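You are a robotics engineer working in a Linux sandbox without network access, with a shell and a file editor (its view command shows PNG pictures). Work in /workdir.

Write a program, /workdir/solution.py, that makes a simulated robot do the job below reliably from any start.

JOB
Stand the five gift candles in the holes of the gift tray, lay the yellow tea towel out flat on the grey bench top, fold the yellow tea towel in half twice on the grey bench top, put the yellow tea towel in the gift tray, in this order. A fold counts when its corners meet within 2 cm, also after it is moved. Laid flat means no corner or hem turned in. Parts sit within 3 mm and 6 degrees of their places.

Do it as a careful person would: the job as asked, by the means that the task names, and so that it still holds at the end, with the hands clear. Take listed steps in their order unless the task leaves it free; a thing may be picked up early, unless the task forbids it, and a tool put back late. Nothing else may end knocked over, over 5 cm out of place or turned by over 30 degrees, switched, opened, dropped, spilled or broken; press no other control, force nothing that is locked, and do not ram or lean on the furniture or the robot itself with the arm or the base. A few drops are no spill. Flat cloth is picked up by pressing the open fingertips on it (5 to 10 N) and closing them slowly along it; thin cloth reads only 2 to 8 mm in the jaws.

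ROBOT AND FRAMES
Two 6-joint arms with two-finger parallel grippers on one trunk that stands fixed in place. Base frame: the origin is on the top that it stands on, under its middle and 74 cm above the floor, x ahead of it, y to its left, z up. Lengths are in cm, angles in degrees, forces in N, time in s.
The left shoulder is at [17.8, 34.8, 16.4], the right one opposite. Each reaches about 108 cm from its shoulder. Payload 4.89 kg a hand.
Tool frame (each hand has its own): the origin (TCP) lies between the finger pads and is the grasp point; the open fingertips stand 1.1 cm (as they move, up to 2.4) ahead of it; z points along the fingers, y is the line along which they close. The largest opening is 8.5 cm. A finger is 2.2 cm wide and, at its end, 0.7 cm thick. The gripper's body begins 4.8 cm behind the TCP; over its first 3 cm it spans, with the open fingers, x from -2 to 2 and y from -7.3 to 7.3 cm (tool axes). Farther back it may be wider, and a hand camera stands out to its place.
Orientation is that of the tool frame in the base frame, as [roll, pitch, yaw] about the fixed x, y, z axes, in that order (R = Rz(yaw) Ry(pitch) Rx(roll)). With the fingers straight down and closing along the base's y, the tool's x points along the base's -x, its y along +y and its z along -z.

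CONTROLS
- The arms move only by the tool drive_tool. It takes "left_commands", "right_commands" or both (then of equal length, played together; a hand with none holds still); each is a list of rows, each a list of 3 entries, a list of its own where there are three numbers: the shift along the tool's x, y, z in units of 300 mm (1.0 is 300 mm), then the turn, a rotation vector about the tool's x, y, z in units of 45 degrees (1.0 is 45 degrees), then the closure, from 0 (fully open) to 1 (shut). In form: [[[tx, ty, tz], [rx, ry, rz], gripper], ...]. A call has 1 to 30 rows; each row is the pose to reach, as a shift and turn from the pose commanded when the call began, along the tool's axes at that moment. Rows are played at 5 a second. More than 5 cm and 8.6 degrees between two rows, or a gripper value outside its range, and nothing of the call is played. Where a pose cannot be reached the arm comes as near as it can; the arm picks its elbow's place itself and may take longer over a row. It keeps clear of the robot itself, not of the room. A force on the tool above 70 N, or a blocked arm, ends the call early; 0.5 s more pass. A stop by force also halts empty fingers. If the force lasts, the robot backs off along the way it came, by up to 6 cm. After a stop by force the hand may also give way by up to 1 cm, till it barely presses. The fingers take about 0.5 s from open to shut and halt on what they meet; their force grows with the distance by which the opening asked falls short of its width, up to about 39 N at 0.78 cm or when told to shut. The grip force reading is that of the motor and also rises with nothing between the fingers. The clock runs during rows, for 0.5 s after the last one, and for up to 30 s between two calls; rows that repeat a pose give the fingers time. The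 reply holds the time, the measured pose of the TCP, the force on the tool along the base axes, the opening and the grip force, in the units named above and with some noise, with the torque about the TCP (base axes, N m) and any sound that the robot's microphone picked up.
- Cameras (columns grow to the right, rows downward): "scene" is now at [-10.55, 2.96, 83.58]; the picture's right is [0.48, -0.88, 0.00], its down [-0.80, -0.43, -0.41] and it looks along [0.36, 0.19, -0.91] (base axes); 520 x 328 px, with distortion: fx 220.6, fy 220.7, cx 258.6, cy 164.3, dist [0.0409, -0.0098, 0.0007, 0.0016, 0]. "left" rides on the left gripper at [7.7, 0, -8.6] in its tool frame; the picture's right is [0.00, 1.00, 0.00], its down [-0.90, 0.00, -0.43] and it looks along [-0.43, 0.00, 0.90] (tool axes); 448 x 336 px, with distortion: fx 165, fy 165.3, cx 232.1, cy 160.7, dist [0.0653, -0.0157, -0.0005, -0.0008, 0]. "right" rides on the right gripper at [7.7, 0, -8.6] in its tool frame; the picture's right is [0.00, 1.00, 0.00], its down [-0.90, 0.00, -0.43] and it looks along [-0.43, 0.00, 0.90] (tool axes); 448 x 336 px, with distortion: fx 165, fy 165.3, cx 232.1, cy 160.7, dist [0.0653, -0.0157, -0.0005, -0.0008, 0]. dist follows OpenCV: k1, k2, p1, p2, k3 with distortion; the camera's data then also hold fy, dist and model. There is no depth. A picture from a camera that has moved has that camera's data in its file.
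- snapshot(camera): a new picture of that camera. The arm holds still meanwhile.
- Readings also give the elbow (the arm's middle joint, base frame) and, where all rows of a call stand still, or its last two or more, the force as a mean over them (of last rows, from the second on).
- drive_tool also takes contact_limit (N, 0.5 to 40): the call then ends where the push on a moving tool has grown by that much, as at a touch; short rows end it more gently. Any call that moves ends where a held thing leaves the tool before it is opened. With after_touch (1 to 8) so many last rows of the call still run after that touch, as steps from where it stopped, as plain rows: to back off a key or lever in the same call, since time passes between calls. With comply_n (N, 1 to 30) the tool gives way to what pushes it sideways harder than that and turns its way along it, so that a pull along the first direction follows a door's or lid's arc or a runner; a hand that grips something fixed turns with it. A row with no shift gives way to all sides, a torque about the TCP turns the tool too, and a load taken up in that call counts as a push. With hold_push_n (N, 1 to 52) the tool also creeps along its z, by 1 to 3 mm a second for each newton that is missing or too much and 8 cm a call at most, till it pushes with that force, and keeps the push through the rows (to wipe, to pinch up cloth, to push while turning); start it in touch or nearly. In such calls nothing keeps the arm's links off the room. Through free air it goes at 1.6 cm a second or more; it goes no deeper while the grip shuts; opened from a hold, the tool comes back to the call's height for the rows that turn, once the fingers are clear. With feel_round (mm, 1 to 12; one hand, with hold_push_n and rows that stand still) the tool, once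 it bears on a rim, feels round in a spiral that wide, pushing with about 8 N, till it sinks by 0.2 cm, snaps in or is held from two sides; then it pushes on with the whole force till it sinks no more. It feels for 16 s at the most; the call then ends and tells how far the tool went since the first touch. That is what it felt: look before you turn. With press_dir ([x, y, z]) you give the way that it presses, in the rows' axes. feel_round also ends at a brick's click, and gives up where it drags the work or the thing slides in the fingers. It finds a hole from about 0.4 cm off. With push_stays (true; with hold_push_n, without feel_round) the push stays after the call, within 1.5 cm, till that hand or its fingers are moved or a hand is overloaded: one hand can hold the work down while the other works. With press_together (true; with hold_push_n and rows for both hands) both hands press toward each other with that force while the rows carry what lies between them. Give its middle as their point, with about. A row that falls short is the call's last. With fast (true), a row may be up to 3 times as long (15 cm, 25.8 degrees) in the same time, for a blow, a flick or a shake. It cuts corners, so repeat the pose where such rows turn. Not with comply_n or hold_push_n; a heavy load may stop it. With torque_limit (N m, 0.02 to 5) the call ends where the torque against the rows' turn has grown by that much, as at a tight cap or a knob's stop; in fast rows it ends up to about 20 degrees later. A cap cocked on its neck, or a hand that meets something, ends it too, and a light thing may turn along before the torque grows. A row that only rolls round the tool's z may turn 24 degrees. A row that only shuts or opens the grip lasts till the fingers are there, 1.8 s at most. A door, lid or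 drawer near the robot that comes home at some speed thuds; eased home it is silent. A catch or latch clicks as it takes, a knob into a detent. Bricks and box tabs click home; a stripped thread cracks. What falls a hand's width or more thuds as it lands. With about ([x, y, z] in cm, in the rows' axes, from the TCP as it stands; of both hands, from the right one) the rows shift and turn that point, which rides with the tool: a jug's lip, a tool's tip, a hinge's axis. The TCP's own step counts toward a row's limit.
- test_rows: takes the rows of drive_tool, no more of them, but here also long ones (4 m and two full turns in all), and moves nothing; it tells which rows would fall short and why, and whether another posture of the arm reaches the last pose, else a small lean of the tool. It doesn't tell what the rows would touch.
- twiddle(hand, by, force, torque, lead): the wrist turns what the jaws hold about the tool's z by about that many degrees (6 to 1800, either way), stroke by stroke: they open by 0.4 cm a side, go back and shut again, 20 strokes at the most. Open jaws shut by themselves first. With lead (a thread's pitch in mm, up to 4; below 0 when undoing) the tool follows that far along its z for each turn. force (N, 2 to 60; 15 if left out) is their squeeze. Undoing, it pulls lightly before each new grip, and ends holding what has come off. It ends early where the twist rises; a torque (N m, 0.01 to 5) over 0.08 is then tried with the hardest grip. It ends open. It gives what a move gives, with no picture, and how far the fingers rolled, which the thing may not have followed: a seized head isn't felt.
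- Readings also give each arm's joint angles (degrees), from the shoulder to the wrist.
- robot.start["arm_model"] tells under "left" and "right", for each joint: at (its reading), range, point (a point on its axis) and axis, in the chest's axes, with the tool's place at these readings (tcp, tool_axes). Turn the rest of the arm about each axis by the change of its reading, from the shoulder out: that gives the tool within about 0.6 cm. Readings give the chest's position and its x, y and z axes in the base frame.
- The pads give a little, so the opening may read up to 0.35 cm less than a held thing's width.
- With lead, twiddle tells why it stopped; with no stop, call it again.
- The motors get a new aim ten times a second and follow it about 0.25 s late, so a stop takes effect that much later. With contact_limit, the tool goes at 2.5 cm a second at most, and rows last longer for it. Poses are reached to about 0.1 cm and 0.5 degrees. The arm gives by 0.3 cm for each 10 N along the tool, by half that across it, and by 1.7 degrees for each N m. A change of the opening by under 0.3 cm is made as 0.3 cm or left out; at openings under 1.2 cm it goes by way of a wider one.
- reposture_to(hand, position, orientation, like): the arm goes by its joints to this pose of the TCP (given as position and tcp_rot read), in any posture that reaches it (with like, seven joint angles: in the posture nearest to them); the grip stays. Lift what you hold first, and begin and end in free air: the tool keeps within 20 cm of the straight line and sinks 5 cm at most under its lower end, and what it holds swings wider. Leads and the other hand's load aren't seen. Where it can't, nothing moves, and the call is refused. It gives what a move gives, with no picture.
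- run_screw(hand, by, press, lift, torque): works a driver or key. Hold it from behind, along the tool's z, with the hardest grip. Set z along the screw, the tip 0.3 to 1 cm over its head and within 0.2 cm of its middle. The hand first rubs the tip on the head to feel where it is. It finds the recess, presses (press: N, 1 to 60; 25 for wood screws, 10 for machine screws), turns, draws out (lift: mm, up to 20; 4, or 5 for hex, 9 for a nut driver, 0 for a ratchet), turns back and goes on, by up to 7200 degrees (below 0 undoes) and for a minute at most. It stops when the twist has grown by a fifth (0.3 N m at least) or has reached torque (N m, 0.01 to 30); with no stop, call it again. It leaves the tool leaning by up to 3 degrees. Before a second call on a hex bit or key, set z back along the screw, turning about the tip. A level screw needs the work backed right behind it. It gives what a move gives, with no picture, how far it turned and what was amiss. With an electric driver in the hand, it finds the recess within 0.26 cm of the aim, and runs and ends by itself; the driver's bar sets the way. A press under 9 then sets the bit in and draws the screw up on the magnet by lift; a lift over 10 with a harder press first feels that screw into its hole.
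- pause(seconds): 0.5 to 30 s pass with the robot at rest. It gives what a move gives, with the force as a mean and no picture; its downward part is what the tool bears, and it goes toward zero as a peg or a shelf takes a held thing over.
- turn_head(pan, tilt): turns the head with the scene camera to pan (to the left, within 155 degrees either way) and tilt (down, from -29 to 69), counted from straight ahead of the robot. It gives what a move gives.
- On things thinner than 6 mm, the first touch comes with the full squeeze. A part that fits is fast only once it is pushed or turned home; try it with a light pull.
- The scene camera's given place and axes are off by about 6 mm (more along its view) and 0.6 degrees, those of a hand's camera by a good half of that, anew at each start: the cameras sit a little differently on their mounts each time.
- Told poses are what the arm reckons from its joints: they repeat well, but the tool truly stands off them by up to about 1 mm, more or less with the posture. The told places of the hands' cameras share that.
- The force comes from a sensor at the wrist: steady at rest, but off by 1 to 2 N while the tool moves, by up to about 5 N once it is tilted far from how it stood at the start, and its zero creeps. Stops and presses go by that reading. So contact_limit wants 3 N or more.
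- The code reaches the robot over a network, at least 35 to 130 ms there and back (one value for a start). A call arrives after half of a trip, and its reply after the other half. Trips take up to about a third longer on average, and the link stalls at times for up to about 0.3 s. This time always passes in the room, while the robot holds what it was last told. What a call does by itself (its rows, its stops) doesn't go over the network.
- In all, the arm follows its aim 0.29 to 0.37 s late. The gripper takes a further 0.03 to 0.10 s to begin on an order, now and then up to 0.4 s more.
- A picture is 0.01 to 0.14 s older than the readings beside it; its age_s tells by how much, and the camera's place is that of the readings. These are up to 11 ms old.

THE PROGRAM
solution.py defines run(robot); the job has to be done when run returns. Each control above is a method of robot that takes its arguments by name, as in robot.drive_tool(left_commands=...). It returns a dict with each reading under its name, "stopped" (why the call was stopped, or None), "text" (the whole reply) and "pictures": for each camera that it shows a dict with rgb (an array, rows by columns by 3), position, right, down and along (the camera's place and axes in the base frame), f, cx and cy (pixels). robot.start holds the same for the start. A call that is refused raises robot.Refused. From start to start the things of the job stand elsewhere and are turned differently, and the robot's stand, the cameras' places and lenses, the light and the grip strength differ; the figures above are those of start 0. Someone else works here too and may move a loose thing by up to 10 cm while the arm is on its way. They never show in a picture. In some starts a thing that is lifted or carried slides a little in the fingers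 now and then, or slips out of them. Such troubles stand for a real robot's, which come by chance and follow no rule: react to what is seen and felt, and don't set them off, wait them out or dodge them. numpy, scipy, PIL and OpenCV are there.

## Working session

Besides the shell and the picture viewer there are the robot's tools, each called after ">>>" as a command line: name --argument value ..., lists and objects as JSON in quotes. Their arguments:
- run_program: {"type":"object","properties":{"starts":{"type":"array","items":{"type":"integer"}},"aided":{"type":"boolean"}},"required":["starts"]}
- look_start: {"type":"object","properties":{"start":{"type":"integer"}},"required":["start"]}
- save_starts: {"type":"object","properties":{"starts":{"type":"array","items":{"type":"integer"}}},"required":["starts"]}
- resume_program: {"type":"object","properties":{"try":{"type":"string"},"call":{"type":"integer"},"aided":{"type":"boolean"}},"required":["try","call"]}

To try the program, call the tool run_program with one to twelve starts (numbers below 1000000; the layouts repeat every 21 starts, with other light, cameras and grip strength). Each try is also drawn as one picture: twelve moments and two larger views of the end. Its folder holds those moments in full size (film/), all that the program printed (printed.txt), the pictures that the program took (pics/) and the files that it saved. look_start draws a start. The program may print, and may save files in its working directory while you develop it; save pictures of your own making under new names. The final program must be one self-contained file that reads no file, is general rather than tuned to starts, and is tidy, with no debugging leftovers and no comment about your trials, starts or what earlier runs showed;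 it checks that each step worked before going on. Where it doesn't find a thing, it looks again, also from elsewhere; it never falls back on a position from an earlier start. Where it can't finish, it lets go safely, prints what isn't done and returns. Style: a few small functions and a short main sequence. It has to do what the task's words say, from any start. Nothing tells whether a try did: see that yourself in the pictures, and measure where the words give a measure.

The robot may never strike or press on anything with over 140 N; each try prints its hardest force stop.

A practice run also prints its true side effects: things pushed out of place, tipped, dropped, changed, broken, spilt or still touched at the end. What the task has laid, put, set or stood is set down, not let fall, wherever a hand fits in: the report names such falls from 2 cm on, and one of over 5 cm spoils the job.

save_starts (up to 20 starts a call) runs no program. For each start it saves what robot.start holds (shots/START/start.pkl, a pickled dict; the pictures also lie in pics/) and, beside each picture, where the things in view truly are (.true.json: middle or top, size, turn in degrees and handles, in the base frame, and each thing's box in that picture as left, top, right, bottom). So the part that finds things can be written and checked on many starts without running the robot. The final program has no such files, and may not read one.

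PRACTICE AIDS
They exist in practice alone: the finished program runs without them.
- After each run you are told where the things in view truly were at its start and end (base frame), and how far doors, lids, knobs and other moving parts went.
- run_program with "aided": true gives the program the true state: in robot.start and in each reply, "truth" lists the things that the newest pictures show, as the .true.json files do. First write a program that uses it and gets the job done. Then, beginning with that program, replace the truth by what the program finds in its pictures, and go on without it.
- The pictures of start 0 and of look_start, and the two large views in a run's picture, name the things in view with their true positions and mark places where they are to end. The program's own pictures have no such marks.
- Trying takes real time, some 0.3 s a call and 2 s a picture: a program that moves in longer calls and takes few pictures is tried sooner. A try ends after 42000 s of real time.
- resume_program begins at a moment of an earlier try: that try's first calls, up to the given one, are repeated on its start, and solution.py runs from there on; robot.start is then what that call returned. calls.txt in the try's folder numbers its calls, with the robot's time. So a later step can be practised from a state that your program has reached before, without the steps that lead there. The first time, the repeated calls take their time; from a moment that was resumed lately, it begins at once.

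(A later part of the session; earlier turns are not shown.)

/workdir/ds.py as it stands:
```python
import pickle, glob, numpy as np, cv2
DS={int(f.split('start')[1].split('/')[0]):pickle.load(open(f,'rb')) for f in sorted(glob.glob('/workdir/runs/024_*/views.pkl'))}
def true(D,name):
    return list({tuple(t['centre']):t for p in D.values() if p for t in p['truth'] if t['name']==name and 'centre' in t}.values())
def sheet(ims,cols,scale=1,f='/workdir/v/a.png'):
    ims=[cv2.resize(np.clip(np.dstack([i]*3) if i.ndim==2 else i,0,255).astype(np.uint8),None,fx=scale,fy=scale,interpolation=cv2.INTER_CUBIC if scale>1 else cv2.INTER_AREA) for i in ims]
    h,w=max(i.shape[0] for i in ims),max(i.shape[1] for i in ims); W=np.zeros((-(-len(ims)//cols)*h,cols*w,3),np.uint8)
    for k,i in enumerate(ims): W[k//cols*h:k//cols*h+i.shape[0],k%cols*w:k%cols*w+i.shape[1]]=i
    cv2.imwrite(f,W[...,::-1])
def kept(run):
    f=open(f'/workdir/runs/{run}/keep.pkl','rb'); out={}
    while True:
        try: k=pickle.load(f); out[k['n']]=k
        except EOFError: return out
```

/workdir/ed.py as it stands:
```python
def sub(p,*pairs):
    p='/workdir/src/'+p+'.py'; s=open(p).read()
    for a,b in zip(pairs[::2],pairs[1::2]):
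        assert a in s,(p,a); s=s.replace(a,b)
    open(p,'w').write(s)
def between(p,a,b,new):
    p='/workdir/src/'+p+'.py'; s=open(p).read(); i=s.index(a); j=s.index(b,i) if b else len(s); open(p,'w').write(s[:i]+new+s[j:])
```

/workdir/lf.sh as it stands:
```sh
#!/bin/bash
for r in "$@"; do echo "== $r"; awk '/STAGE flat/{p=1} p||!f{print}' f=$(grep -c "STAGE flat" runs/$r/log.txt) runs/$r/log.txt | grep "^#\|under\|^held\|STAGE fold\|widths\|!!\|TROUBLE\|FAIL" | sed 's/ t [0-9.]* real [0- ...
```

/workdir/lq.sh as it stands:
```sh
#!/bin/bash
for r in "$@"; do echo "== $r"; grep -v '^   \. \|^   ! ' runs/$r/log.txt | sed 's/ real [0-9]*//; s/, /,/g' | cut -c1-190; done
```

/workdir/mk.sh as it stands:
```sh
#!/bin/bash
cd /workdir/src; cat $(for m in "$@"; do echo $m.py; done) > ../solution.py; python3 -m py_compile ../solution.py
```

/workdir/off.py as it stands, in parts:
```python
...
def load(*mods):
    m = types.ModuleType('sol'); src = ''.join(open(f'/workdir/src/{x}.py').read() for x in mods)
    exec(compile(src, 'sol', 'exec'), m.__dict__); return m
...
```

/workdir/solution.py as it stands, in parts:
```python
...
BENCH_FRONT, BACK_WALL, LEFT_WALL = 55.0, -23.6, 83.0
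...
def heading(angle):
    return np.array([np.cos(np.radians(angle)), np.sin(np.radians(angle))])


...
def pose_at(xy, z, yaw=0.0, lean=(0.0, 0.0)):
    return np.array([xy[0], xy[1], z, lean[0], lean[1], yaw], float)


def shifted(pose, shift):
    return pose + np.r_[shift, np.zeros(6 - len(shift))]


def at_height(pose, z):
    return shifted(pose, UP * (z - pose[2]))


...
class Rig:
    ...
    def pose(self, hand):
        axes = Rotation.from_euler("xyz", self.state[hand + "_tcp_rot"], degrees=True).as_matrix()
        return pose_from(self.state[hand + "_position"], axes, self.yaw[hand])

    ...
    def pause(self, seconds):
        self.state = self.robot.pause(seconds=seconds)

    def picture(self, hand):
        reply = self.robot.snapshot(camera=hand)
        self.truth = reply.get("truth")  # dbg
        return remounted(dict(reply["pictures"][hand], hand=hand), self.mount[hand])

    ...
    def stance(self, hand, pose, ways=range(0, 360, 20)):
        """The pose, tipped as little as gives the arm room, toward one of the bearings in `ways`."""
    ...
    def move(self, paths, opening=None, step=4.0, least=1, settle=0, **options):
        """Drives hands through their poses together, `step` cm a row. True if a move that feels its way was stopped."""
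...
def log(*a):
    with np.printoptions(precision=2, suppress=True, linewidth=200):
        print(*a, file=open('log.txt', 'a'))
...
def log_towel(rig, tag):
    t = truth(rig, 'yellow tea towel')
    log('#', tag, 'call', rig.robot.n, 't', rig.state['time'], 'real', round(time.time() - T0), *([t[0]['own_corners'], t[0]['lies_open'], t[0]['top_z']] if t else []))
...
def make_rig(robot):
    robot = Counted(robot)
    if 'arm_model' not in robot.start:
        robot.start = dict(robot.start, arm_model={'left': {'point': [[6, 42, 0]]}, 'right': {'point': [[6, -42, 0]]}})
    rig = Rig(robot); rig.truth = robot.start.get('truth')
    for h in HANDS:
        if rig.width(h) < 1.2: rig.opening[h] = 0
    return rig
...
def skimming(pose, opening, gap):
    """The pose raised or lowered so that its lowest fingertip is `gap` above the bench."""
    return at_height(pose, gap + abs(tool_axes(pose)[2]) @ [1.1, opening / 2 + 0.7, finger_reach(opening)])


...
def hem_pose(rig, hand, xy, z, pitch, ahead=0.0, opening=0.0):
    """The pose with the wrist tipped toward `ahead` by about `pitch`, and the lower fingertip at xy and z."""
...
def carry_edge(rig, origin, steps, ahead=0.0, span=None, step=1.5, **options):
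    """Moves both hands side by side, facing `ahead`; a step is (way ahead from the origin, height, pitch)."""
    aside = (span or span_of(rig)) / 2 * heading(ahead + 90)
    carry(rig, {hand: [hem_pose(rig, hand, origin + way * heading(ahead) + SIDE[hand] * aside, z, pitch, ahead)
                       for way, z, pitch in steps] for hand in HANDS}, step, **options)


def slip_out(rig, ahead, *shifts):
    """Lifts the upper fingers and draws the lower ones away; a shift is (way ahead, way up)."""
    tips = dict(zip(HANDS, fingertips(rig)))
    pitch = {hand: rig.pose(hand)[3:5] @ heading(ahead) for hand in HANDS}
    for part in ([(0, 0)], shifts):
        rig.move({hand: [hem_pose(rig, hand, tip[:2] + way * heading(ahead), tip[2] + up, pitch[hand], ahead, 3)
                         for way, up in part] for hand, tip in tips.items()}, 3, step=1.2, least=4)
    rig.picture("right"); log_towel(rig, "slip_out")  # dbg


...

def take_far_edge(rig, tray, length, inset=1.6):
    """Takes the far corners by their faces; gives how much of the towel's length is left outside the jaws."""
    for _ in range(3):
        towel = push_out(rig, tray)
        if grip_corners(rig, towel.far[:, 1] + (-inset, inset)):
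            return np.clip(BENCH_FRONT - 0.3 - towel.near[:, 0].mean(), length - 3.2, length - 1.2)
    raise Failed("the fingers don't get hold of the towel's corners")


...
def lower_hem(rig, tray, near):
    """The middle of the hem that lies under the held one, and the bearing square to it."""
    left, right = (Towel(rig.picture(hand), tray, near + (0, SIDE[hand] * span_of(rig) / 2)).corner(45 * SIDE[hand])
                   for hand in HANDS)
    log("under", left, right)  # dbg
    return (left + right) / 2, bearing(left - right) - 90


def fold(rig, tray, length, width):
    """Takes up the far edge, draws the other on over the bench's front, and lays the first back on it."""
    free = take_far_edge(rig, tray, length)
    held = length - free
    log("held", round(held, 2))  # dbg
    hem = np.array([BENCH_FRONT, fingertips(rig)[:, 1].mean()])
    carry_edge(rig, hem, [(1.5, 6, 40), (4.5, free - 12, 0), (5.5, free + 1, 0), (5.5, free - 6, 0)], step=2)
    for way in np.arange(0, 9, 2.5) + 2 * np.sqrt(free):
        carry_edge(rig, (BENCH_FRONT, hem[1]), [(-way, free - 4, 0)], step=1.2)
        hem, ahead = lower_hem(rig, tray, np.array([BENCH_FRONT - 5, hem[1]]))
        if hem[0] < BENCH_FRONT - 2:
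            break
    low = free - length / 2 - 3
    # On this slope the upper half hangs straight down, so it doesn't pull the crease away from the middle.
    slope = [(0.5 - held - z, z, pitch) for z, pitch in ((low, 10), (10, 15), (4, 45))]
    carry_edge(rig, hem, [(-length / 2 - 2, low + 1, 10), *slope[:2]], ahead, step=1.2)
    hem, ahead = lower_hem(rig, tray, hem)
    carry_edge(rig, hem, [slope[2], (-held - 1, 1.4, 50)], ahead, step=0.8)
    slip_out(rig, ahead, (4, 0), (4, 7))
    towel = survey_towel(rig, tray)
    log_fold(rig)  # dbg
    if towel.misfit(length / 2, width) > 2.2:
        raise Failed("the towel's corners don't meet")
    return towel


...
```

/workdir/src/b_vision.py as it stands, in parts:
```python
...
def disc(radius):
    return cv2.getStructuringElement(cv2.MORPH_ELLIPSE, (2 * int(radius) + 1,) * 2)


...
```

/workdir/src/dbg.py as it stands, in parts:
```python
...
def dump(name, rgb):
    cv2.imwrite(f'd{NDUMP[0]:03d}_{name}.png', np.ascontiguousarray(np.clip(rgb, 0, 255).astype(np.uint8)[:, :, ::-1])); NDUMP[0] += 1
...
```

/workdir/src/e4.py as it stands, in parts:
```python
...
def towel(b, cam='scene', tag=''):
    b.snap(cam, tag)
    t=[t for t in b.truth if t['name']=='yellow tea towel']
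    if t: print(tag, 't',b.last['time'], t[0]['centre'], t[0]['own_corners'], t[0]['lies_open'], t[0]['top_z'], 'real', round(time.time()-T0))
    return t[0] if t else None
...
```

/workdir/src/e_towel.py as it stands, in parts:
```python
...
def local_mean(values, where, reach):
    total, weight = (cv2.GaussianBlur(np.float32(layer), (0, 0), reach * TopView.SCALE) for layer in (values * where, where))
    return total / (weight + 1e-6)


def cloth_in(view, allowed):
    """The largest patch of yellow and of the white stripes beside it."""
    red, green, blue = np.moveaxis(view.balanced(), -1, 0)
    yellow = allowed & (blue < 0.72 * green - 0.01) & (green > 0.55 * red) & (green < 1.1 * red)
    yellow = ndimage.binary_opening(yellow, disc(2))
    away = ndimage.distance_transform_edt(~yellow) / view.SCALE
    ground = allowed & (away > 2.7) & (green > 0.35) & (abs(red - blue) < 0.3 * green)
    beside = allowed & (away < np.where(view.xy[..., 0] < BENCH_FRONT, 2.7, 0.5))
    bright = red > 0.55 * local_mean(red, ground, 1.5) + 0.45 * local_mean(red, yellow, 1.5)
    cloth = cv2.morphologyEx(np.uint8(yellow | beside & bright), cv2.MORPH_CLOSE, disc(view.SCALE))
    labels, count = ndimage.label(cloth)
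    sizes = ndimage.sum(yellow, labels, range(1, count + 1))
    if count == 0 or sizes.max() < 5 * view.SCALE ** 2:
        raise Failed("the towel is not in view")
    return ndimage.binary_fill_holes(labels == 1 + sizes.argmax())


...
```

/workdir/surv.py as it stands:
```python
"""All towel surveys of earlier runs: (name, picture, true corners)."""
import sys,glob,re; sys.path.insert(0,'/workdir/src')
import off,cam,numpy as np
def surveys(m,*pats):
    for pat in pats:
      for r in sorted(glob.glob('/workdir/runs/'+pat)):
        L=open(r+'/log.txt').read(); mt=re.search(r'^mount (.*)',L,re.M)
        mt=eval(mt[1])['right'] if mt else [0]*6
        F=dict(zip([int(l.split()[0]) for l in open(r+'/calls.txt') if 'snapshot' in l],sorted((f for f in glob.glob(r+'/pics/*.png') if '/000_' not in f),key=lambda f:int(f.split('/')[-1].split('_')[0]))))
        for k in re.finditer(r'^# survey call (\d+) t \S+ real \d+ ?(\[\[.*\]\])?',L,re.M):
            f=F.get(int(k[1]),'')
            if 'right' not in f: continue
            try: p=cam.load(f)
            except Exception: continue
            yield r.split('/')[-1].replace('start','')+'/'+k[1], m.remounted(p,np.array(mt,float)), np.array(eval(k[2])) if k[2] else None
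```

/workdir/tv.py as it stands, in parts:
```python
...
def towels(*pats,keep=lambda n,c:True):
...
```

View /workdir/v/a.png

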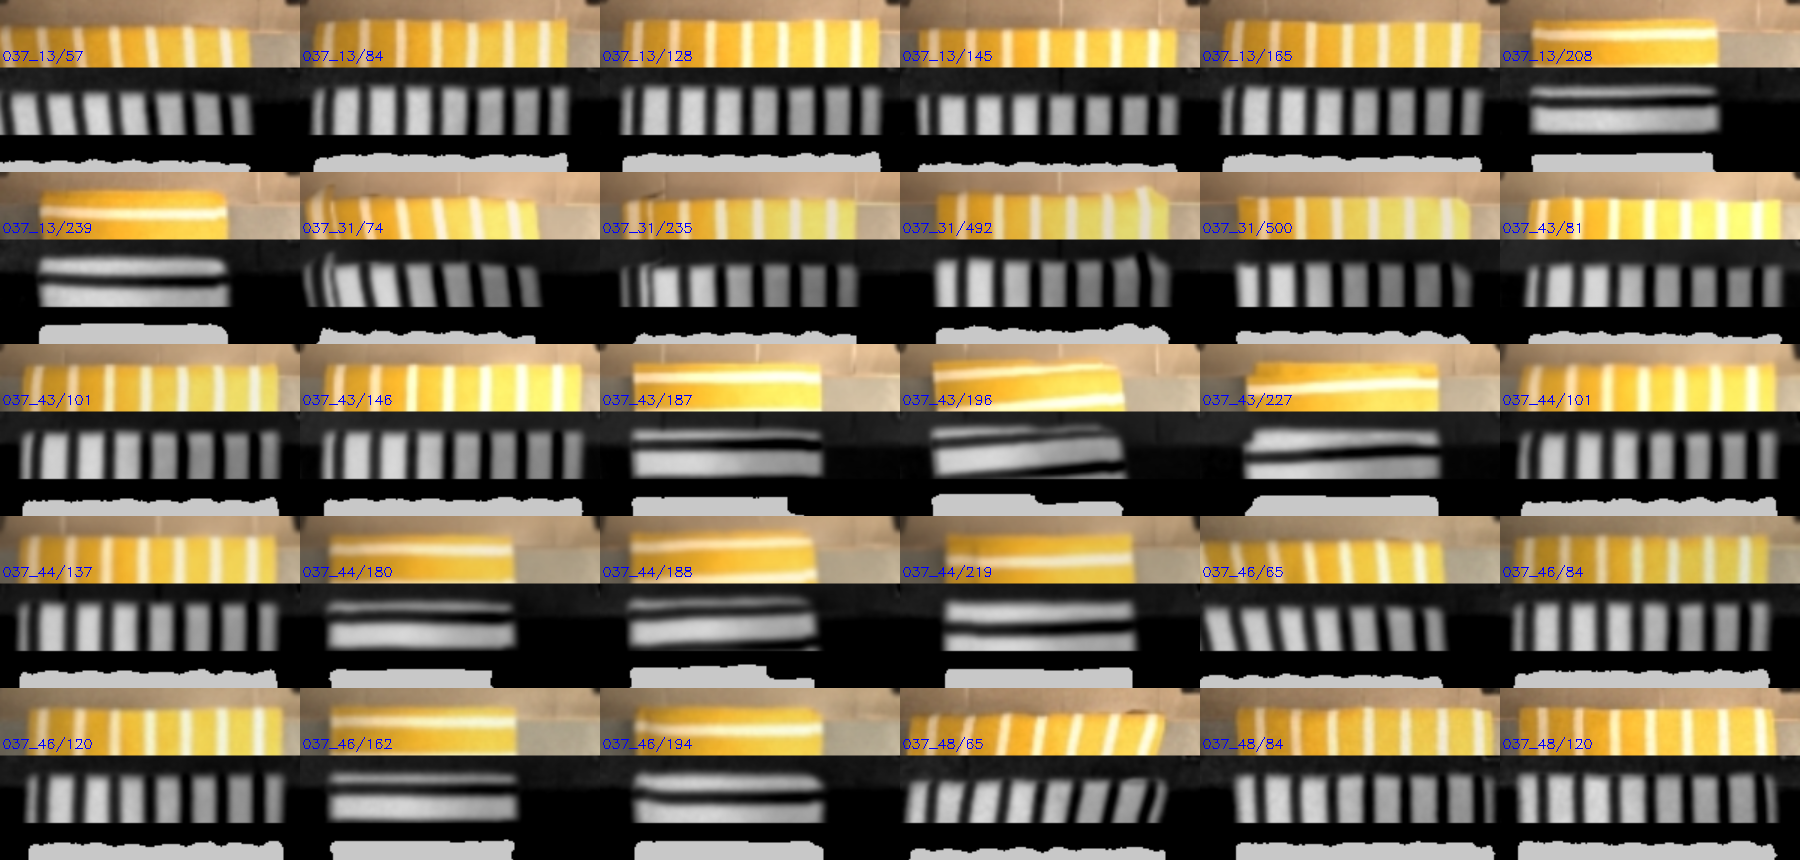

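```bash
cd /workdir; cat > /tmp/all0.py <<'E'
import sys; sys.path.insert(0,'/workdir')
from tv import *
R={}
for n,t,c,tr in towels('037*','036*'):
    R[n]=(t.area,np.r_[t.far,t.near],c)
pickle.dump(R,open(sys.argv[1],'wb')); print(len(R))
E
python3 /tmp/all0.py /tmp/A.pkl | tail -1
python3 - <<'E'
from ed import *
sub('e_towel','''    return total / (weight + 1e-6)''','''    return (total + 1e-4 * total.sum() / (weight.sum() + 1e-9)) / (weight + 1e-4)''',
 'ndimage.binary_opening(yellow, disc(2))','ndimage.binary_opening(yellow, disc(1))')
E
python3 /tmp/all0.py /tmp/B.pkl | tail -1
python3 - <<'E'
import pickle,numpy as np
np.set_printoptions(precision=1,suppress=True,linewidth=200)
A,B=(pickle.load(open(f'/tmp/{k}.pkl','rb')) for k in 'AB')
for n in A:
    a,b=A[n],B[n]
    if abs(a[0]-b[0])>22 or abs(a[1]-b[1]).max()>0.6:
        e=lambda p:np.linalg.norm(p[:,None]-a[2][:,:2],axis=2).min(1)
        print(n,round(a[0]),round(b[0]),e(a[1]),e(b[1]))
E
```

```text
322
322
037_13/101 1168 1134 [0.8 0.2 1.3 1.8] [0.7 0.2 1.3 1.8]
037_13/109 1684 1641 [0.2 0.  3.9 1.8] [0.2 0.  3.9 1.9]
037_13/117 1672 1633 [0.1 0.2 3.9 1.9] [0.1 0.2 3.9 1.9]
037_13/120 1674 1648 [0.1 0.2 3.9 2. ] [0.1 0.2 3.9 2. ]
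037_13/145 1203 1163 [0.5 0.1 0.4 1.5] [0.5 0.1 0.4 1.5]
037_13/153 1757 1701 [0.  0.2 0.2 1.7] [0.2 0.2 0.1 1.7]
037_13/156 1745 1705 [0.  0.2 0.2 1.7] [0.  0.2 0.2 1.7]
037_13/165 1756 1709 [0.1 0.2 0.4 1.8] [0.1 0.2 0.4 1.8]
037_31/235 1182 1190 [4.7 0.4 3.7 1.7] [4.9 0.4 5.8 1.7]
037_31/453 1525 1529 [3.5 0.3 3.4 1.9] [3.4 0.2 3.4 1.9]
037_43/19 423 416 [5.1 8.6 8.  2.1] [5.1 8.6 4.9 2. ]
037_43/81 1706 1676 [0.3 0.1 0.2 7.9] [0.3 0.1 0.2 8. ]
037_43/101 1692 1654 [0.3 0.3 0.3 7.5] [0.3 0.3 0.3 7.7]
037_43/118 1209 1160 [0.9 0.3 0.1 0.1] [0.8 0.3 0.1 0.2]
037_43/126 1738 1691 [0.1 0.4 0.1 0.4] [0.1 0.4 0.1 0.3]
037_43/134 1738 1693 [0.1 0.4 0.2 0.2] [0.1 0.4 0.2 0.2]
037_43/137 1740 1690 [0.1 0.2 0.2 0.3] [0.1 0.2 0.2 0.3]
037_43/146 1767 1710 [0.3 0.1 0.3 1.1] [0.3 0.1 0.3 1.1]
037_43/187 874 885 [22.9  2.3 22.9  0.3] [23.   0.3 22.9  0.3]
037_44/82 1636 1613 [0.5 0.3 0.6 3.2] [0.3 0.3 0.6 3.4]
037_44/90 1649 1611 [0.4 0.3 0.7 3.3] [0.4 0.3 0.9 3.3]
037_44/93 1654 1613 [0.2 0.3 0.7 3.1] [0.2 0.3 0.7 3.1]
037_44/101 1650 1603 [0.6 0.4 0.5 3.1] [0.6 0.2 0.5 3.1]
037_44/118 1194 1157 [0.9 0.4 0.4 0.3] [0.9 0.4 0.4 0.3]
037_44/126 1754 1700 [0.4 0.2 0.1 0.7] [0.4 0.2 0.2 0.7]
037_44/129 1745 1702 [0.4 0.2 0.2 0.9] [0.4 0.2 0.2 0.9]
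037_44/137 1752 1704 [0.3 0.3 0.1 0.7] [0.2 0.2 0.1 0.7]
037_44/158 909 878 [ 0.3  0.2 23.6 23.6] [ 0.3  0.2 23.6 23.6]
037_44/161 909 878 [ 0.1  0.2 23.6 23.6] [ 0.1  0.2 23.6 23.6]
037_44/180 859 865 [23.2  1.4 23.2  0.5] [23.4  0.3 23.2  0.4]
037_44/188 845 852 [23.2  1.8 23.4  0.3] [23.1  1.2 23.4  0.3]
037_46/84 1700 1672 [0.2 0.3 0.3 1.9] [0.2 0.3 0.4 1.9]
037_46/101 1186 1154 [1.1 0.7 0.4 1.3] [1.1 0.7 0.4 1.3]
037_46/141 911 887 [ 0.3  0.8 23.7 23.4] [ 0.3  0.8 23.7 23.4]
037_46/144 907 883 [ 0.3  0.8 23.5 23.4] [ 0.3  0.8 23.5 23.4]
037_48/42 393 393 [ 1.6 13.6  6.9  5.1] [ 1.6 12.7  6.9  5.1]
037_48/109 1739 1690 [0.2 0.2 0.3 0.2] [0.2 0.2 0.2 0.2]
037_48/112 1741 1691 [0.2 0.2 0.3 0.2] [0.2 0.3 0.2 0.2]
037_48/120 1738 1700 [0.1 0.3 0.3 0.3] [0.1 0.3 0.3 0.3]
037_50/79 1408 1377 [0.5 0.9 0.4 1.6] [0.5 0.9 0.4 1.6]
037_50/98 1702 1671 [0.2 0.2 0.1 2.2] [0.2 0.2 0.1 2.2]
037_50/115 1181 1147 [1.  0.4 0.2 0.7] [1.  0.4 0.2 0.7]
037_50/123 1718 1687 [0.2 0.3 0.3 1.1] [0.2 0.3 0.3 1.1]
037_50/126 1732 1687 [0.2 0.1 0.4 1.1] [0.2 0.1 0.4 1.1]
037_50/134 1733 1689 [0.1 0.1 0.3 1.1] [0.2 0.1 0.3 1.1]
037_50/155 909 878 [ 0.3  0.2 23.5 23.3] [ 0.3  0.2 23.5 23.3]
037_50/158 911 880 [ 0.3  0.2 23.5 23.3] [ 0.3  0.2 23.5 23.3]
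037_7/82 1647 1617 [0.3 0.3 4.7 0.7] [0.3 0.3 4.7 0.8]
037_7/85 1649 1619 [0.3 0.1 4.7 0.8] [0.3 0.1 4.7 1. ]
037_7/94 1673 1632 [0.2 0.2 3.3 1.1] [0.2 0.1 3.3 1.1]
037_7/111 1164 1138 [0.7 0.3 1.2 1. ] [0.6 0.3 1.4 1. ]
037_7/147 1169 1141 [0.7 0.4 1.5 0.9] [0.7 0.4 1.5 0.9]
037_7/184 1174 1143 [0.6 0.3 1.5 1. ] [0.5 0.3 1.5 1. ]
037_7/204 1696 1659 [0.1 0.1 3.8 1.1] [0.1 0.1 3.8 1.1]
037_7/221 1271 1225 [0.3 0.1 0.3 0.9] [0.1 0.1 0.3 0.9]
037_7/229 1752 1699 [0.2 0.1 0.2 1.3] [0.2 0.1 0.2 1.3]
037_7/232 1751 1699 [0.2 0.1 0.2 1.5] [0.2 0.1 0.2 1.5]
037_7/240 1768 1716 [0.2 0.1 0.3 1.5] [0.3 0.1 0.4 1.5]
037_7/261 902 874 [ 0.2  0.  23.6 24. ] [ 0.2  0.  23.6 24. ]
037_7/264 901 874 [ 0.4  0.1 23.6 24. ] [ 0.4  0.1 23.6 24. ]
036_43/268 719 728 [ 0.1 11.1 10.   2.7] [ 0.1 11.1 10.   4. ]
036_43/362 976 984 [0.9 1.  2.5 4.1] [0.9 3.8 2.5 4. ]
036_46/218 1708 1684 [0.1 0.4 0.3 1.2] [0.1 0.4 0.3 1.2]
036_46/243 1715 1686 [0.3 0.3 0.3 0.9] [0.3 0.3 0.3 1.1]
036_46/246 1719 1689 [0.3 0.1 0.4 0.9] [0.3 0.1 0.4 0.9]
036_47/224 1201 1175 [0.8 0.2 0.1 0.7] [0.8 0.2 0.1 0.7]
036_47/235 1767 1733 [0.3 0.4 0.1 1.5] [0.3 0.4 0.1 1.4]
036_47/260 1746 1723 [0.3 0.2 0.1 1.4] [0.3 0.2 0.1 1.4]
036_47/263 1760 1723 [0.3 0.2 0.1 1.4] [0.3 0.2 0.  1.4]
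036_47/488 847 850 [ 3.   5.6  1.1 14.5] [ 2.5  5.6  1.1 14.5]
036_50/402 1008 1007 [ 8.   0.3 18.4 14.3] [ 6.3  0.3 18.4 14.3]
036_58/341 1184 1155 [0.9 0.3 0.4 0.3] [1.1 0.3 0.4 0.3]
036_58/376 1760 1710 [0.4 0.1 0.4 0.6] [0.4 0.1 0.6 0.6]
036_58/393 1196 1163 [1.  0.2 0.4 0.4] [1.  0.2 0.5 0.4]
036_58/456 1763 1707 [0.1 0.3 0.3 0.6] [0.3 0.3 0.3 0.4]
036_58/529 828 803 [ 0.7  0.4 21.3 21.9] [ 0.7  0.4 21.3 21.9]
036_58/536 823 799 [ 0.7  0.4 21.3 22. ] [ 0.7  0.4 21.3 22. ]
036_58/583 1358 1320 [1.1 0.4 0.5 0.6] [1.1 0.4 0.5 0.6]
036_58/639 828 806 [ 0.5  0.3 22.  22.5] [ 0.5  0.4 22.  22.5]
```

```bash
cd /workdir; python3 - <<'E'
import pickle,numpy as np
np.set_printoptions(precision=1,suppress=True,linewidth=200)
B=pickle.load(open('/tmp/B.pkl','rb'))
last=None
for n,(a,p,c) in B.items():
    if a>1660:
        k=np.linalg.norm(p[:,None]-c[:,:2],axis=2).argmin(1)
        s=(n.split('/')[0],tuple(k),round(c[k[3],2]),round(c[k[2],2]))
        if s!=last: print(n,round(a),k,c[k,2],'NL',c[k[2],:2]-p[2],'NR',c[k[3],:2]-p[3],c[k[3],:2])
        last=s
E
```

```text
037_13/84 1690 [1 0 2 3] [-0.3 -0.4  1.1  1.6] NL [ 0.4 -0.6] NR [1.4 1.3] [  8.7 -29.5]
037_13/128 1681 [1 0 2 3] [-0.2 -0.3  0.1  1.6] NL [ 2.  -0.7] NR [1.3 1.6] [  8.7 -31.4]
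037_43/81 1676 [1 0 2 3] [0.1 0.2 0.4 0.9] NL [0.2 0.1] NR [7.  3.9] [ 13.8 -26.1]
037_43/126 1691 [1 0 2 3] [0.1 0.2 0.4 0.1] NL [0.1 0.1] NR [ 0.3 -0. ] [  6.3 -32.8]
037_44/126 1700 [1 0 2 3] [0.1 0.3 0.1 0.9] NL [-0.2 -0.1] NR [0.7 0.2] [  6.3 -33. ]
037_46/84 1672 [1 0 2 3] [-0.1 -0.5  0.1  1.4] NL [-0.1 -0.4] NR [1.5 1. ] [  9.1 -30.1]
037_48/109 1690 [0 1 3 2] [0.1 0.1 0.1 0.1] NL [0.1 0.2] NR [-0.   0.2] [  6.2 -32.8]
037_50/98 1671 [1 0 2 3] [-0.2 -0.3  0.1  3. ] NL [-0.1  0.1] NR [1.8 1.2] [  9.4 -30.6]
037_50/123 1687 [1 0 2 3] [0.1 0.2 0.1 1.6] NL [-0.2  0.2] NR [0.8 0.8] [  6.4 -32.6]
037_7/130 1662 [1 0 2 3] [-0.2 -0.3  0.1  1.4] NL [ 3.9 -0.9] NR [1.1 0.4] [  8.4 -32.8]
037_7/229 1699 [1 0 2 3] [0.1 0.2 0.1 1.5] NL [-0.1 -0.2] NR [1.2 0.5] [  6.8 -32.7]
036_46/218 1684 [1 0 2 3] [ 0.  -0.4  0.1  1.2] NL [-0.1 -0.3] NR [1.1 0.4] [  8.5 -31.4]
036_47/196 1717 [1 0 2 3] [0.1 0.2 0.1 1.4] NL [ 0.8 -1.7] NR [1.4 0.6] [  6.7 -32.8]
036_58/305 1700 [1 0 2 3] [-0.9 -0.1  0.1  0.1] NL [ 1.2 -1.4] NR [ 0.4 -0. ] [  8.6 -33. ]
```

```bash
cd /workdir; python3 - <<'E'
import json,glob
f=sorted(glob.glob('runs/037_start13/pics/*.true.json')); print(len(f))
for x in glob.glob('shots/0/pics/*scene*.true.json')+glob.glob('shots/0/*scene*.true.json'):
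    d=json.load(open(x)); 
    for t in (d if isinstance(d,list) else d.get('things',d)):
        if 'towel' in str(t) or 'tray' in str(t)[:40]: print(t)
E
./lq.sh 037_start13 | grep "^# survey call \(101\|109\|145\|153\|156\|186\|208\)\|^misfit\|slip_out" | head -30; ./lf.sh 037_start13 | sed -n 14,32p
```

```text
0
{'name': 'gift tray', 'centre': [33.3, 18.9, 1.5], 'size': [30.0, 32.0, 3.0], 'yaw': 99.0, 'tilt': 0, 'foot_top_z': [0.0, 3.0], 'box': [227, 103, 318, 189]}
{'name': 'yellow tea towel', 'centre': [34.6, -14.5, 1.9], 'corners': [[46.9, -7.3, 1.6], [32.9, -0.3, 3.2], [25.0, -24.0, 0.3], [43.9, -20.4, 0.6]], 'top_z': 6.2, 'own_corners': [[24.3, -20.6, 0.1], [30.4, -13.4, 0.1], [32.1, -1.0, 4.6], [46.0, -18.6, 0.1]], 'lies_open': 0.22, 'box': [316, 143, 374, 208]}
{'name': 'gift tray', 'top': [33.8, 16.0, 0.5], 'size': [23.0, 30.8], 'yaw': 99.0}
misfit [-28.36 -20.23  -6.22 -24.51] [1.19 1.12 1.51 1.3 ] -14.84
# slip_out call 54 t 125.2 [[56.4,-27.3,-10.5],[56.6,5.6,-4.7],[18.7,-0.5,0.2],[18.0,-30.5,1.6]] 0.8 2.7
misfit [-3.71  0.37 -0.9  -0.27] [0.5  0.1  0.27 0.8 ] -0.61
# slip_out call 98 t 228.2 [[56.4,-32.9,-16.0],[56.9,1.2,-15.7],[25.2,1.8,0.1],[23.3,-30.6,1.6]] 0.67 1.8
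# survey call 101 t 236.0 [[56.2,-32.9,-16.0],[56.8,1.2,-15.7],[25.2,1.8,0.1],[23.3,-30.6,1.6]] 0.67 1.8
# survey call 109 t 256.4 [[55.6,-33.0,0.2],[55.2,0.9,0.1],[13.0,0.6,0.1],[6.8,-31.2,1.6]] 0.95 1.8
misfit [-3.29  0.11 -0.3   0.43] [0.57 0.29 0.28 0.88] -0.22
# slip_out call 142 t 330.2 [[56.3,-32.9,-16.0],[56.5,1.2,-15.8],[23.2,1.7,0.1],[23.2,-31.3,1.6]] 0.68 1.6
# survey call 145 t 338.1 [[56.3,-32.9,-16.0],[56.5,1.2,-15.8],[23.2,1.7,0.1],[23.2,-31.3,1.6]] 0.68 1.6
# survey call 153 t 359.0 [[55.4,-33.0,0.2],[55.2,1.0,0.1],[6.4,1.5,0.1],[6.6,-31.7,1.6]] 1.0 1.6
misfit [-0.3   0.11 -0.3   0.49] [0.44 0.21 0.71 0.72] 0.78
# survey call 156 t 362.5 [[55.4,-33.0,0.2],[55.2,1.0,0.1],[6.4,1.5,0.1],[6.6,-31.7,1.6]] 1.0 1.6
# slip_out call 183 t 421.4 [[49.0,-31.7,0.7],[48.8,2.6,0.3],[50.2,2.5,0.6],[50.8,-31.3,0.1]] 0.52 1.9
# survey call 186 t 430.6 [[49.0,-31.7,0.7],[48.8,2.6,0.3],[50.2,2.5,0.6],[50.8,-31.3,0.1]] 0.52 1.9
misfit [0.36 0.53 0.3  1.29] [0.57 0.63 0.2  0.21] 0.98
# survey call 208 t 480.4 [[23.2,-23.8,0.7],[57.4,-23.1,0.1],[57.5,-24.5,-0.4],[23.7,-25.6,0.1]] 0.51 1.8
# slip_out call 225 t 516.1 [[51.8,-24.2,0.1],[50.3,-24.3,0.9],[50.6,-25.5,0.9],[51.3,-25.5,1.2]] 0.26 3.4
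misfit [-0.01  0.25  0.33  0.47] [0.57 0.83 0.34 0.47] 0.36
# slip_out call 252 t 580.1 [[25.7,8.0,0.6],[25.5,9.9,1.2],[24.2,9.0,1.4],[24.4,8.3,1.8]] 0.26 3.7
STAGE fold 186 [1.4 1.9] 1.9 [37.9,-14.5,0.2]
survey 189 49.0,-31.7,0.7 | 48.8,2.6,0.3 | 50.2,2.5,0.6 | 50.8,-31.3,0.1 ^1.9
   !!  2 (right hand): the held thing left the tool; the commanded pose is now the measured one
survey 199 20.8,-24.4,0.7 | 54.9,-22.9,0.3 | 55.0,-24.4,0.5 | 21.4,-26.2,0.1 ^1.8
   !!  2 (right hand): the held thing left the tool; the commanded pose is now the measured one
survey 208 23.2,-23.8,0.7 | 57.4,-23.1,0.1 | 57.5,-24.5,-0.4 | 23.7,-25.6,0.1 ^1.8
widths [0.35,0.29]
held 2.21
carry 214 51.5,-24.6,0.1 | 43.6,-22.9,30.3 | 43.7,-24.4,30.5 | 51.0,-25.8,0.9 ^30.5
under [53.78 -2.  ] [ 51.4 -25.4]
carry 218 51.1,-24.4,0.1 | 40.5,-23.0,12.1 | 40.5,-24.5,12.2 | 50.4,-25.5,1.3 ^12.2
under [52.8 -2. ] [ 51.4 -25.2]
carry 222 51.8,-24.2,0.1 | 49.9,-23.9,2.9 | 49.9,-25.4,2.8 | 51.1,-25.4,1.3 ^3.8
slip_out 225 51.8,-24.2,0.1 | 50.3,-24.3,0.9 | 50.6,-25.5,0.9 | 51.3,-25.5,1.2 ^3.4
survey 228 51.8,-24.2,0.1 | 50.3,-24.3,0.9 | 50.6,-25.5,0.9 | 51.3,-25.5,1.2 ^3.4
STAGE fold 228 [0.8 1.2 1.6 1.7 1.8 1.9] 3.4 [43.7,-12.8,0.5]
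survey 231 51.8,-24.2,0.1 | 50.3,-24.3,0.9 | 50.6,-25.5,0.9 | 51.3,-25.5,1.2 ^3.4
survey 239 57.6,-24.3,-0.4 | 56.2,-24.5,0.8 | 56.6,-25.7,0.9 | 57.2,-25.4,1.3 ^3.4
widths [0.51,0.45]
```

```bash
cd /workdir; cat src/x6.py src/x7.py mkr.py src/f_main.py src/d_room.py
```

```text
def finish(rig, tray, stage=0):
    if stage <= 0: spread_towel(rig, tray); log('STAGE flat', rig.robot.n)
    if stage <= 1: fold(rig, tray, TOWEL_LENGTH, TOWEL_WIDTH)
    if stage <= 2: turn_folded(rig, survey_towel(rig, tray))
    if stage <= 3: fold(rig, tray, TOWEL_WIDTH, TOWEL_LENGTH / 2)
    put_in_tray(rig, tray)
def run(robot):
    rig = make_rig(robot)
    try:
        home = calibrate(rig); log('mount', {h: m.round(3).tolist() for h, m in rig.mount.items()})
        clear_tray(rig, home)
        finish(rig, slide_tray(rig, out_of_lane(home)))
        slide_tray(rig, home)
    except Failed as e:
        log('FAILED', e); rig.picture('right'); log_towel(rig, 'end')
def run(robot):
    rig = make_rig(robot); p = rig.picture('left')
    rig.mount = {h: np.array(m) for h, m in {(232.1, 160.7): {'left': [0.192, 0.041, 0.106, -0.037, 0.107, -0.073], 'right': [0.183, 0.027, -0.385, 0.019, 0.04, 0.031]}}[round(p['cx'], 1), round(p['cy'], 1)].items()}; log('mount', {h: m.tolist() for h, m in rig.mount.items()})
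    try:
        finish(rig, find_tray(look_at(rig, "right", (32, LANE), 54)), 1)
    except Failed as e:
        log('FAILED', e); rig.picture('right'); log_towel(rig, 'end')
"""Builds a resume experiment: mkr.py stage run..."""
import sys,json,glob,os
M={}
for r in sys.argv[2:]:
    f=json.load(open(sorted(glob.glob(f'runs/{r}/pics/*left.json'))[0]))
    M[round(f['cx'],1),round(f['cy'],1)]=eval([l for l in open(f'runs/{r}/log.txt') if l.startswith('mount')][0][6:])
open('src/x7.py','w').write(f'''def run(robot):
    rig = make_rig(robot); p = rig.picture('left')
    rig.mount = {{h: np.array(m) for h, m in {M}[round(p['cx'], 1), round(p['cy'], 1)].items()}}; log('mount', {{h: m.tolist() for h, m in rig.mount.items()}})
    try:
        finish(rig, find_tray(look_at(rig, "right", (32, LANE), 54)), {sys.argv[1]})
    except Failed as e:
        log('FAILED', e); rig.picture('right'); log_towel(rig, 'end')
''')
os.system('./mk.sh a_core dbg b_vision c_tray d_candle d_handle d_room e_towel f_main x6 x7')


# ---------------------------------------------------------------- the job

def run(robot):
    rig = Rig(robot)
    rig = make_rig(robot)  # dbg
    to_do = ["stand the candles in the tray", "spread and fold the towel and lay it in the tray", "put the tray back"]
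    try:
        clear_tray(rig, calibrate(rig))
        log("mount", {h: m.round(3).tolist() for h, m in rig.mount.items()})  # dbg
        home = stand_candles(rig)
        to_do.pop(0)
        log("STAGE candles", rig.robot.n)  # dbg
        try:
            pack_towel(rig, slide_tray(rig, out_of_lane(home)))
            to_do.pop(0)
        finally:
            slide_tray(rig, home)
            to_do.pop()
    except (Failed, robot.Refused) as trouble:
        print(f"Not done: {'; '.join(to_do)}. Reason: {trouble}")
        log("FAILED", trouble)  # dbg


# ---------------------------------------------------------------- making room for the towel

def wall_grips(rig, hand, tray, goal):
    """The grips on the tray's free walls that a hand can keep on the way to the goal, each as its first and last pose."""
    spots = [(-14.7, y, 90) for y in (-11, 0, 11)] + [(x, y, 0) for x in (-10, 2) for y in (-15.7, 15.7)]
    for x, y, across in spots:
        yaws = wrap(tray.yaw + across, 180) + np.array([0, wrap(goal.yaw - tray.yaw)])
        for lean in (0, 20, -20):
            way = [pose_at(place.points([x, y, 0]), 4.1, yaw, lean * heading(yaw)) for place, yaw in zip((tray, goal), yaws)]
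            if min(rig.margin(hand, at_height(pose, z)) for pose in way for z in (4, 10)) > 0.5:
                yield way
                break


def slide_tray(rig, goal):
    """Takes the tray by two walls and slides it to the goal; gives where it then stands."""
    for within in (1, 1.5, 2, 3):
        park(rig, "right")
        tray = locate_tray(rig)[0]
        log("tray", rig.robot.n, tray.middle, round(tray.yaw, 1), [(t["centre"], t["yaw"]) for t in truth(rig, "gift tray")])  # dbg
        if tray.is_at(goal, within):
            return tray
        pairs = list(itertools.product(*(wall_grips(rig, hand, tray, goal) for hand in HANDS)))
        if not pairs:
            break
        ways = max(pairs, key=lambda ways: min(map(rig.apart, *ways)) + RANDOM.uniform(0, 4))
        starts, ends = (dict(zip(HANDS, poses)) for poses in zip(*ways))
        travel(rig, {hand: at_height(pose, 7) for hand, pose in starts.items()}, 2.6)
        if not rig.move(starts, step=0.5, contact_limit=6):
            rig.move(starts, 0, least=3)
            rig.move(ends, step=0.5, contact_limit=20)
            rig.grip(HANDS, 2.6)
        rig.move({hand: at_height(rig.pose(hand), 9) for hand in HANDS})
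    raise Failed("the tray does not slide to its place")


def out_of_lane(tray):
    """The nearest place where the tray stands square and leaves room for the spread towel."""
    yaw = round(tray.yaw / 90) * 90
    return Tray((np.clip(tray.middle[0] + 3, 34, 37), 20 if yaw % 180 else 21), yaw)
```

```bash
cd /workdir; python3 - <<'E'
from ed import *
sub('e_towel','def take_far_edge(rig, tray, length, inset=1.6):','def take_far_edge(rig, tray, length, inset=2.6):',
'''            return np.clip(BENCH_FRONT - 0.3 - towel.near[:, 0].mean(), length - 3.2, length - 1.2)''',
'''            return length - (towel.far[:, 0].mean() - BENCH_FRONT - 0.25)''',
'''    slope = [(0.5 - held - z, z, pitch) for z, pitch in ((low, 10), (10, 15), (4, 45))]''',
'''    slope = [(1.8 - held - z, z, pitch) for z, pitch in ((low, 10), (10, 15), (4, 45))]''',
'''    carry_edge(rig, hem, [slope[2], (-held - 1, 1.4, 50)], ahead, step=0.8)
''','''    carry_edge(rig, hem, [slope[2], (0.3 - held, 1.4, 50)], ahead, step=0.8)
    lower_hem(rig, tray, hem)  # dbg
''',
'''    for part in ([(0, 0)], shifts):
        rig.move({hand: [hem_pose(rig, hand, tip[:2] + way * heading(ahead), tip[2] + up, pitch[hand], ahead, 3)
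                         for way, up in part] for hand, tip in tips.items()}, 3, step=1.2, least=4)
    rig.picture("right"); log_towel(rig, "slip_out")  # dbg
''','''    for way, up in ((0, 0), *shifts):
        rig.move({hand: hem_pose(rig, hand, tip[:2] + way * heading(ahead), tip[2] + up, pitch[hand], ahead, 3)
                  for hand, tip in tips.items()}, 3, step=1.2, least=4)
        rig.picture("right"); log_towel(rig, "slip_out")  # dbg
''')
E
python3 mkr.py 1 037_start{13,44,46,48,50,43,7}
cat >> solution.py <<'E'
run0 = run
def run(robot):
    if abs(robot.start['time'] - 338.1) < 3 and robot.start['right_position'][2] > 40:
        rig = make_rig(robot); rig.picture('right'); log_towel(rig, 'begin')
        a = rig.stance('right', pose_at((22.8, -32.1), 2.5, 45)); log(a)
        b = shifted(a, (4, 4))
        rig.move({'right': at_height(b, 12)}, 0); rig.picture('right')
        rig.move({'right': [skimming(b, 0, 0.7), skimming(a, 0, 0.6)]}, step=0.8); rig.picture('right'); log_towel(rig, 'stroked')
        rig.move({'right': rig.pose('right')}, least=12, hold_push_n=7); rig.picture('right'); log_towel(rig, 'pressed')
        rig.move({'right': at_height(a, 12)}); rig.picture('right'); log_towel(rig, 'lifted')
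        rig.pause(3); rig.picture('right'); log_towel(rig, 'later')
        global finish
        f0 = finish; finish = lambda rig, tray, stage: f0(rig, tray, 0)
        robot.start.update({k: v for k, v in rig.state.items() if k.startswith(('left_', 'right_'))})
    run0(robot)
E
```

```text
(no output)
```

>>> resume_program --try "037_start13" --call 145 --aided true

```text
start 13: the program ran to its end; ended at 710 s after 180 calls; force stops 0; side effects: none; picture: runs/038_start13/film.png
truly, at the start (base frame, cm): gift tray middle [33.1, 18.2, 1.5], turned 107.0 degrees; gift candle middle [50.0, 41.5, 3.5], turned -55.0 degrees; gift candle middle [41.6, 52.8, 1.9], turned 1.0 degrees; gift candle middle [35.5, 44.2, 3.5], turned 90.0 degrees; gift candle middle [28.7, 44.2, 3.5], turned 90.0 degrees; gift candle middle [17.3, 51.8, 1.9], turned 27.0 degrees; yellow tea towel middle [35.2, -13.9, 1.9], its own corners [[23.8, -19.1, 0.1], [30.4, -12.2, 0.1], [30.7, -6.3, 0.1], [53.3, -19.6, 0.1]], 26% lying open; grey bench top top [15.7, -10.4, 0.0], turned -90.0 degrees; gift tray top [34.0, 15.4, 0.5], turned 107.0 degrees; green t-shirt middle [15.7, 69.3, 3.6], its own corners (two of the hem, then the upper outer ends) [[23.6, 69.0, 0.3], [16.1, 67.1, 0.2], [13.8, 79.3, 0.1], [21.6, 62.2, 0.3]], the middle of its top edge [6.3, 74.6, 0.2], 18% lying open; candle board middle [35.5, 44.2, 0.5], turned 90.0 degrees; tealight pack middle [49.2, -46.8, 1.0], turned 93.0 degrees; birthday candle pack middle [41.4, -46.8, 0.9], turned 93.0 degrees; matchbox middle [33.8, -46.8, 0.8], turned 93.0 degrees
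truly, at the end (base frame, cm): gift tray middle [36.1, 20.0, 1.5], turned 90.0 degrees; gift candle middle [50.0, 41.5, 3.5], turned -55.0 degrees; gift candle middle [41.6, 52.8, 1.9], turned 1.0 degrees; gift candle middle [35.5, 44.2, 3.5], turned 90.0 degrees; gift candle middle [28.7, 44.2, 3.5], turned 90.0 degrees; gift candle middle [17.3, 51.8, 1.9], turned 27.0 degrees; yellow tea towel middle [35.6, 15.1, 0.8], its own corners [[23.5, 6.9, 0.6], [24.0, 7.1, 1.5], [24.2, 6.7, 1.4], [24.2, 6.5, 1.3]], 26% lying open; grey bench top top [15.7, -10.4, 0.0], turned -90.0 degrees; gift tray top [36.1, 17.1, 0.5], turned 90.0 degrees; tealight pack middle [49.2, -46.8, 1.0], turned 93.0 degrees; birthday candle pack middle [41.4, -46.8, 0.9], turned 93.0 degrees; green mailer right inner wall middle [39.5, -58.6, 0.2], turned to 0.0 degrees (shut 90.0, open 0.0); green mailer right wall top middle [39.5, -62.1, 0.2], turned to 0.0 degrees (shut 90.0, open 0.0); matchbox middle [33.8, -46.8, 0.8], turned 93.0 degrees; green mailer right front ear middle [48.6, -66.7, 0.2], turned to -0.0 degrees (shut 90.0, open 0.0); green mailer right outer wall middle [39.5, -65.7, 0.2], turned to -0.0 degrees (shut 90.0, open 0.0)
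truly, parts that move: green mailer right inner wall turns from 90 (shut) to 0 (open) degrees: 0 at the start, 0 to 0 on the way, 0 at the end; green mailer right wall top turns from 90 (shut) to 0 (open) degrees: 0 at the start, 0 to 0 on the way, 0 at the end; green mailer right front ear turns from 90 (shut) to 0 (open) degrees: -0 at the start, -0 to -0 on the way, -0 at the end; green mailer right outer wall turns from 90 (shut) to 0 (open) degrees: -0 at the start, -0 to -0 on the way, -0 at the end; green mailer right back ear turns from 90 (shut) to 0 (open) degrees: 0 at the start, 0 to 0 on the way, 0 at the end
```

>>> resume_program --try "037_start48" --call 109 --aided true

```text
start 48: the program ran to its end; ended at 523 s after 117 calls; force stops 0; side effects: none; picture: runs/039_start48/film.png
truly, at the start (base frame, cm): gift tray middle [37.3, 15.5, 1.5], turned 95.0 degrees; gift candle middle [42.9, 35.3, 1.9], turned 177.0 degrees; gift candle middle [42.4, 51.8, 1.9], turned -179.0 degrees; gift candle middle [51.2, 36.0, 1.9], turned 3.0 degrees; gift candle middle [30.2, 35.4, 1.9], turned -180.0 degrees; yellow tea towel middle [29.6, -11.5, 2.3], its own corners [[20.3, -20.0, 0.1], [23.5, -11.5, 0.1], [22.3, -5.9, 0.1], [47.2, -12.1, 0.1]], 23% lying open; grey bench top top [15.7, -10.4, 0.0], turned -90.0 degrees; gift tray top [37.6, 12.6, 0.5], turned 95.0 degrees; tealight pack middle [49.2, -46.8, 1.0], turned 93.0 degrees; birthday candle pack middle [41.4, -46.8, 0.9], turned 93.0 degrees; candle board middle [36.1, 43.8, 0.5], turned 91.0 degrees; matchbox middle [33.8, -46.8, 0.8], turned 93.0 degrees
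truly, at the end (base frame, cm): gift tray middle [37.1, 20.0, 1.5], turned 90.0 degrees; gift candle middle [42.9, 37.7, 1.9], turned -180.0 degrees; gift candle middle [42.4, 51.8, 1.9], turned -179.0 degrees; gift candle middle [51.4, 37.7, 1.9], turned 0.0 degrees; gift candle middle [30.6, 37.6, 1.9], turned -180.0 degrees; gift candle middle [23.5, 50.9, 1.9], turned -178.0 degrees; yellow tea towel middle [36.9, 15.4, 0.8], its own corners [[25.1, 7.7, 1.0], [25.0, 7.4, 0.6], [24.8, 7.1, 0.8], [25.7, 7.5, 0.9]], 27% lying open; grey bench top top [15.7, -10.4, 0.0], turned -90.0 degrees; gift tray top [37.1, 17.1, 0.5], turned 90.0 degrees; tealight pack middle [49.2, -46.8, 1.0], turned 93.0 degrees; birthday candle pack middle [41.4, -46.8, 0.9], turned 93.0 degrees; green mailer right inner wall middle [39.5, -58.6, 0.2], turned to 0.0 degrees (shut 90.0, open 0.0); green mailer right wall top middle [39.5, -62.1, 0.2], turned to 0.0 degrees (shut 90.0, open 0.0); matchbox middle [33.8, -46.8, 0.8], turned 93.0 degrees; green mailer right front ear middle [48.6, -66.7, 0.2], turned to -0.0 degrees (shut 90.0, open 0.0); green mailer right outer wall middle [39.5, -65.7, 0.2], turned to -0.0 degrees (shut 90.0, open 0.0)
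truly, parts that move: green mailer right inner wall turns from 90 (shut) to 0 (open) degrees: 0 at the start, 0 to 0 on the way, 0 at the end; green mailer right wall top turns from 90 (shut) to 0 (open) degrees: 0 at the start, 0 to 0 on the way, 0 at the end; green mailer right front ear turns from 90 (shut) to 0 (open) degrees: -0 at the start, -0 to -0 on the way, -0 at the end; green mailer right outer wall turns from 90 (shut) to 0 (open) degrees: -0 at the start, -0 to -0 on the way, -0 at the end; green mailer front wall turns from 90 (shut) to 0 (open) degrees: 0 at the start, 0 to 0 on the way, 0 at the end; green mailer right lid wing turns from 90 (shut) to 0 (open) degrees: 0 at the start, 0 to 0 on the way, 0 at the end; green mailer right back ear turns from 90 (shut) to 0 (open) degrees: 0 at the start, 0 to 0 on the way, 0 at the end
```

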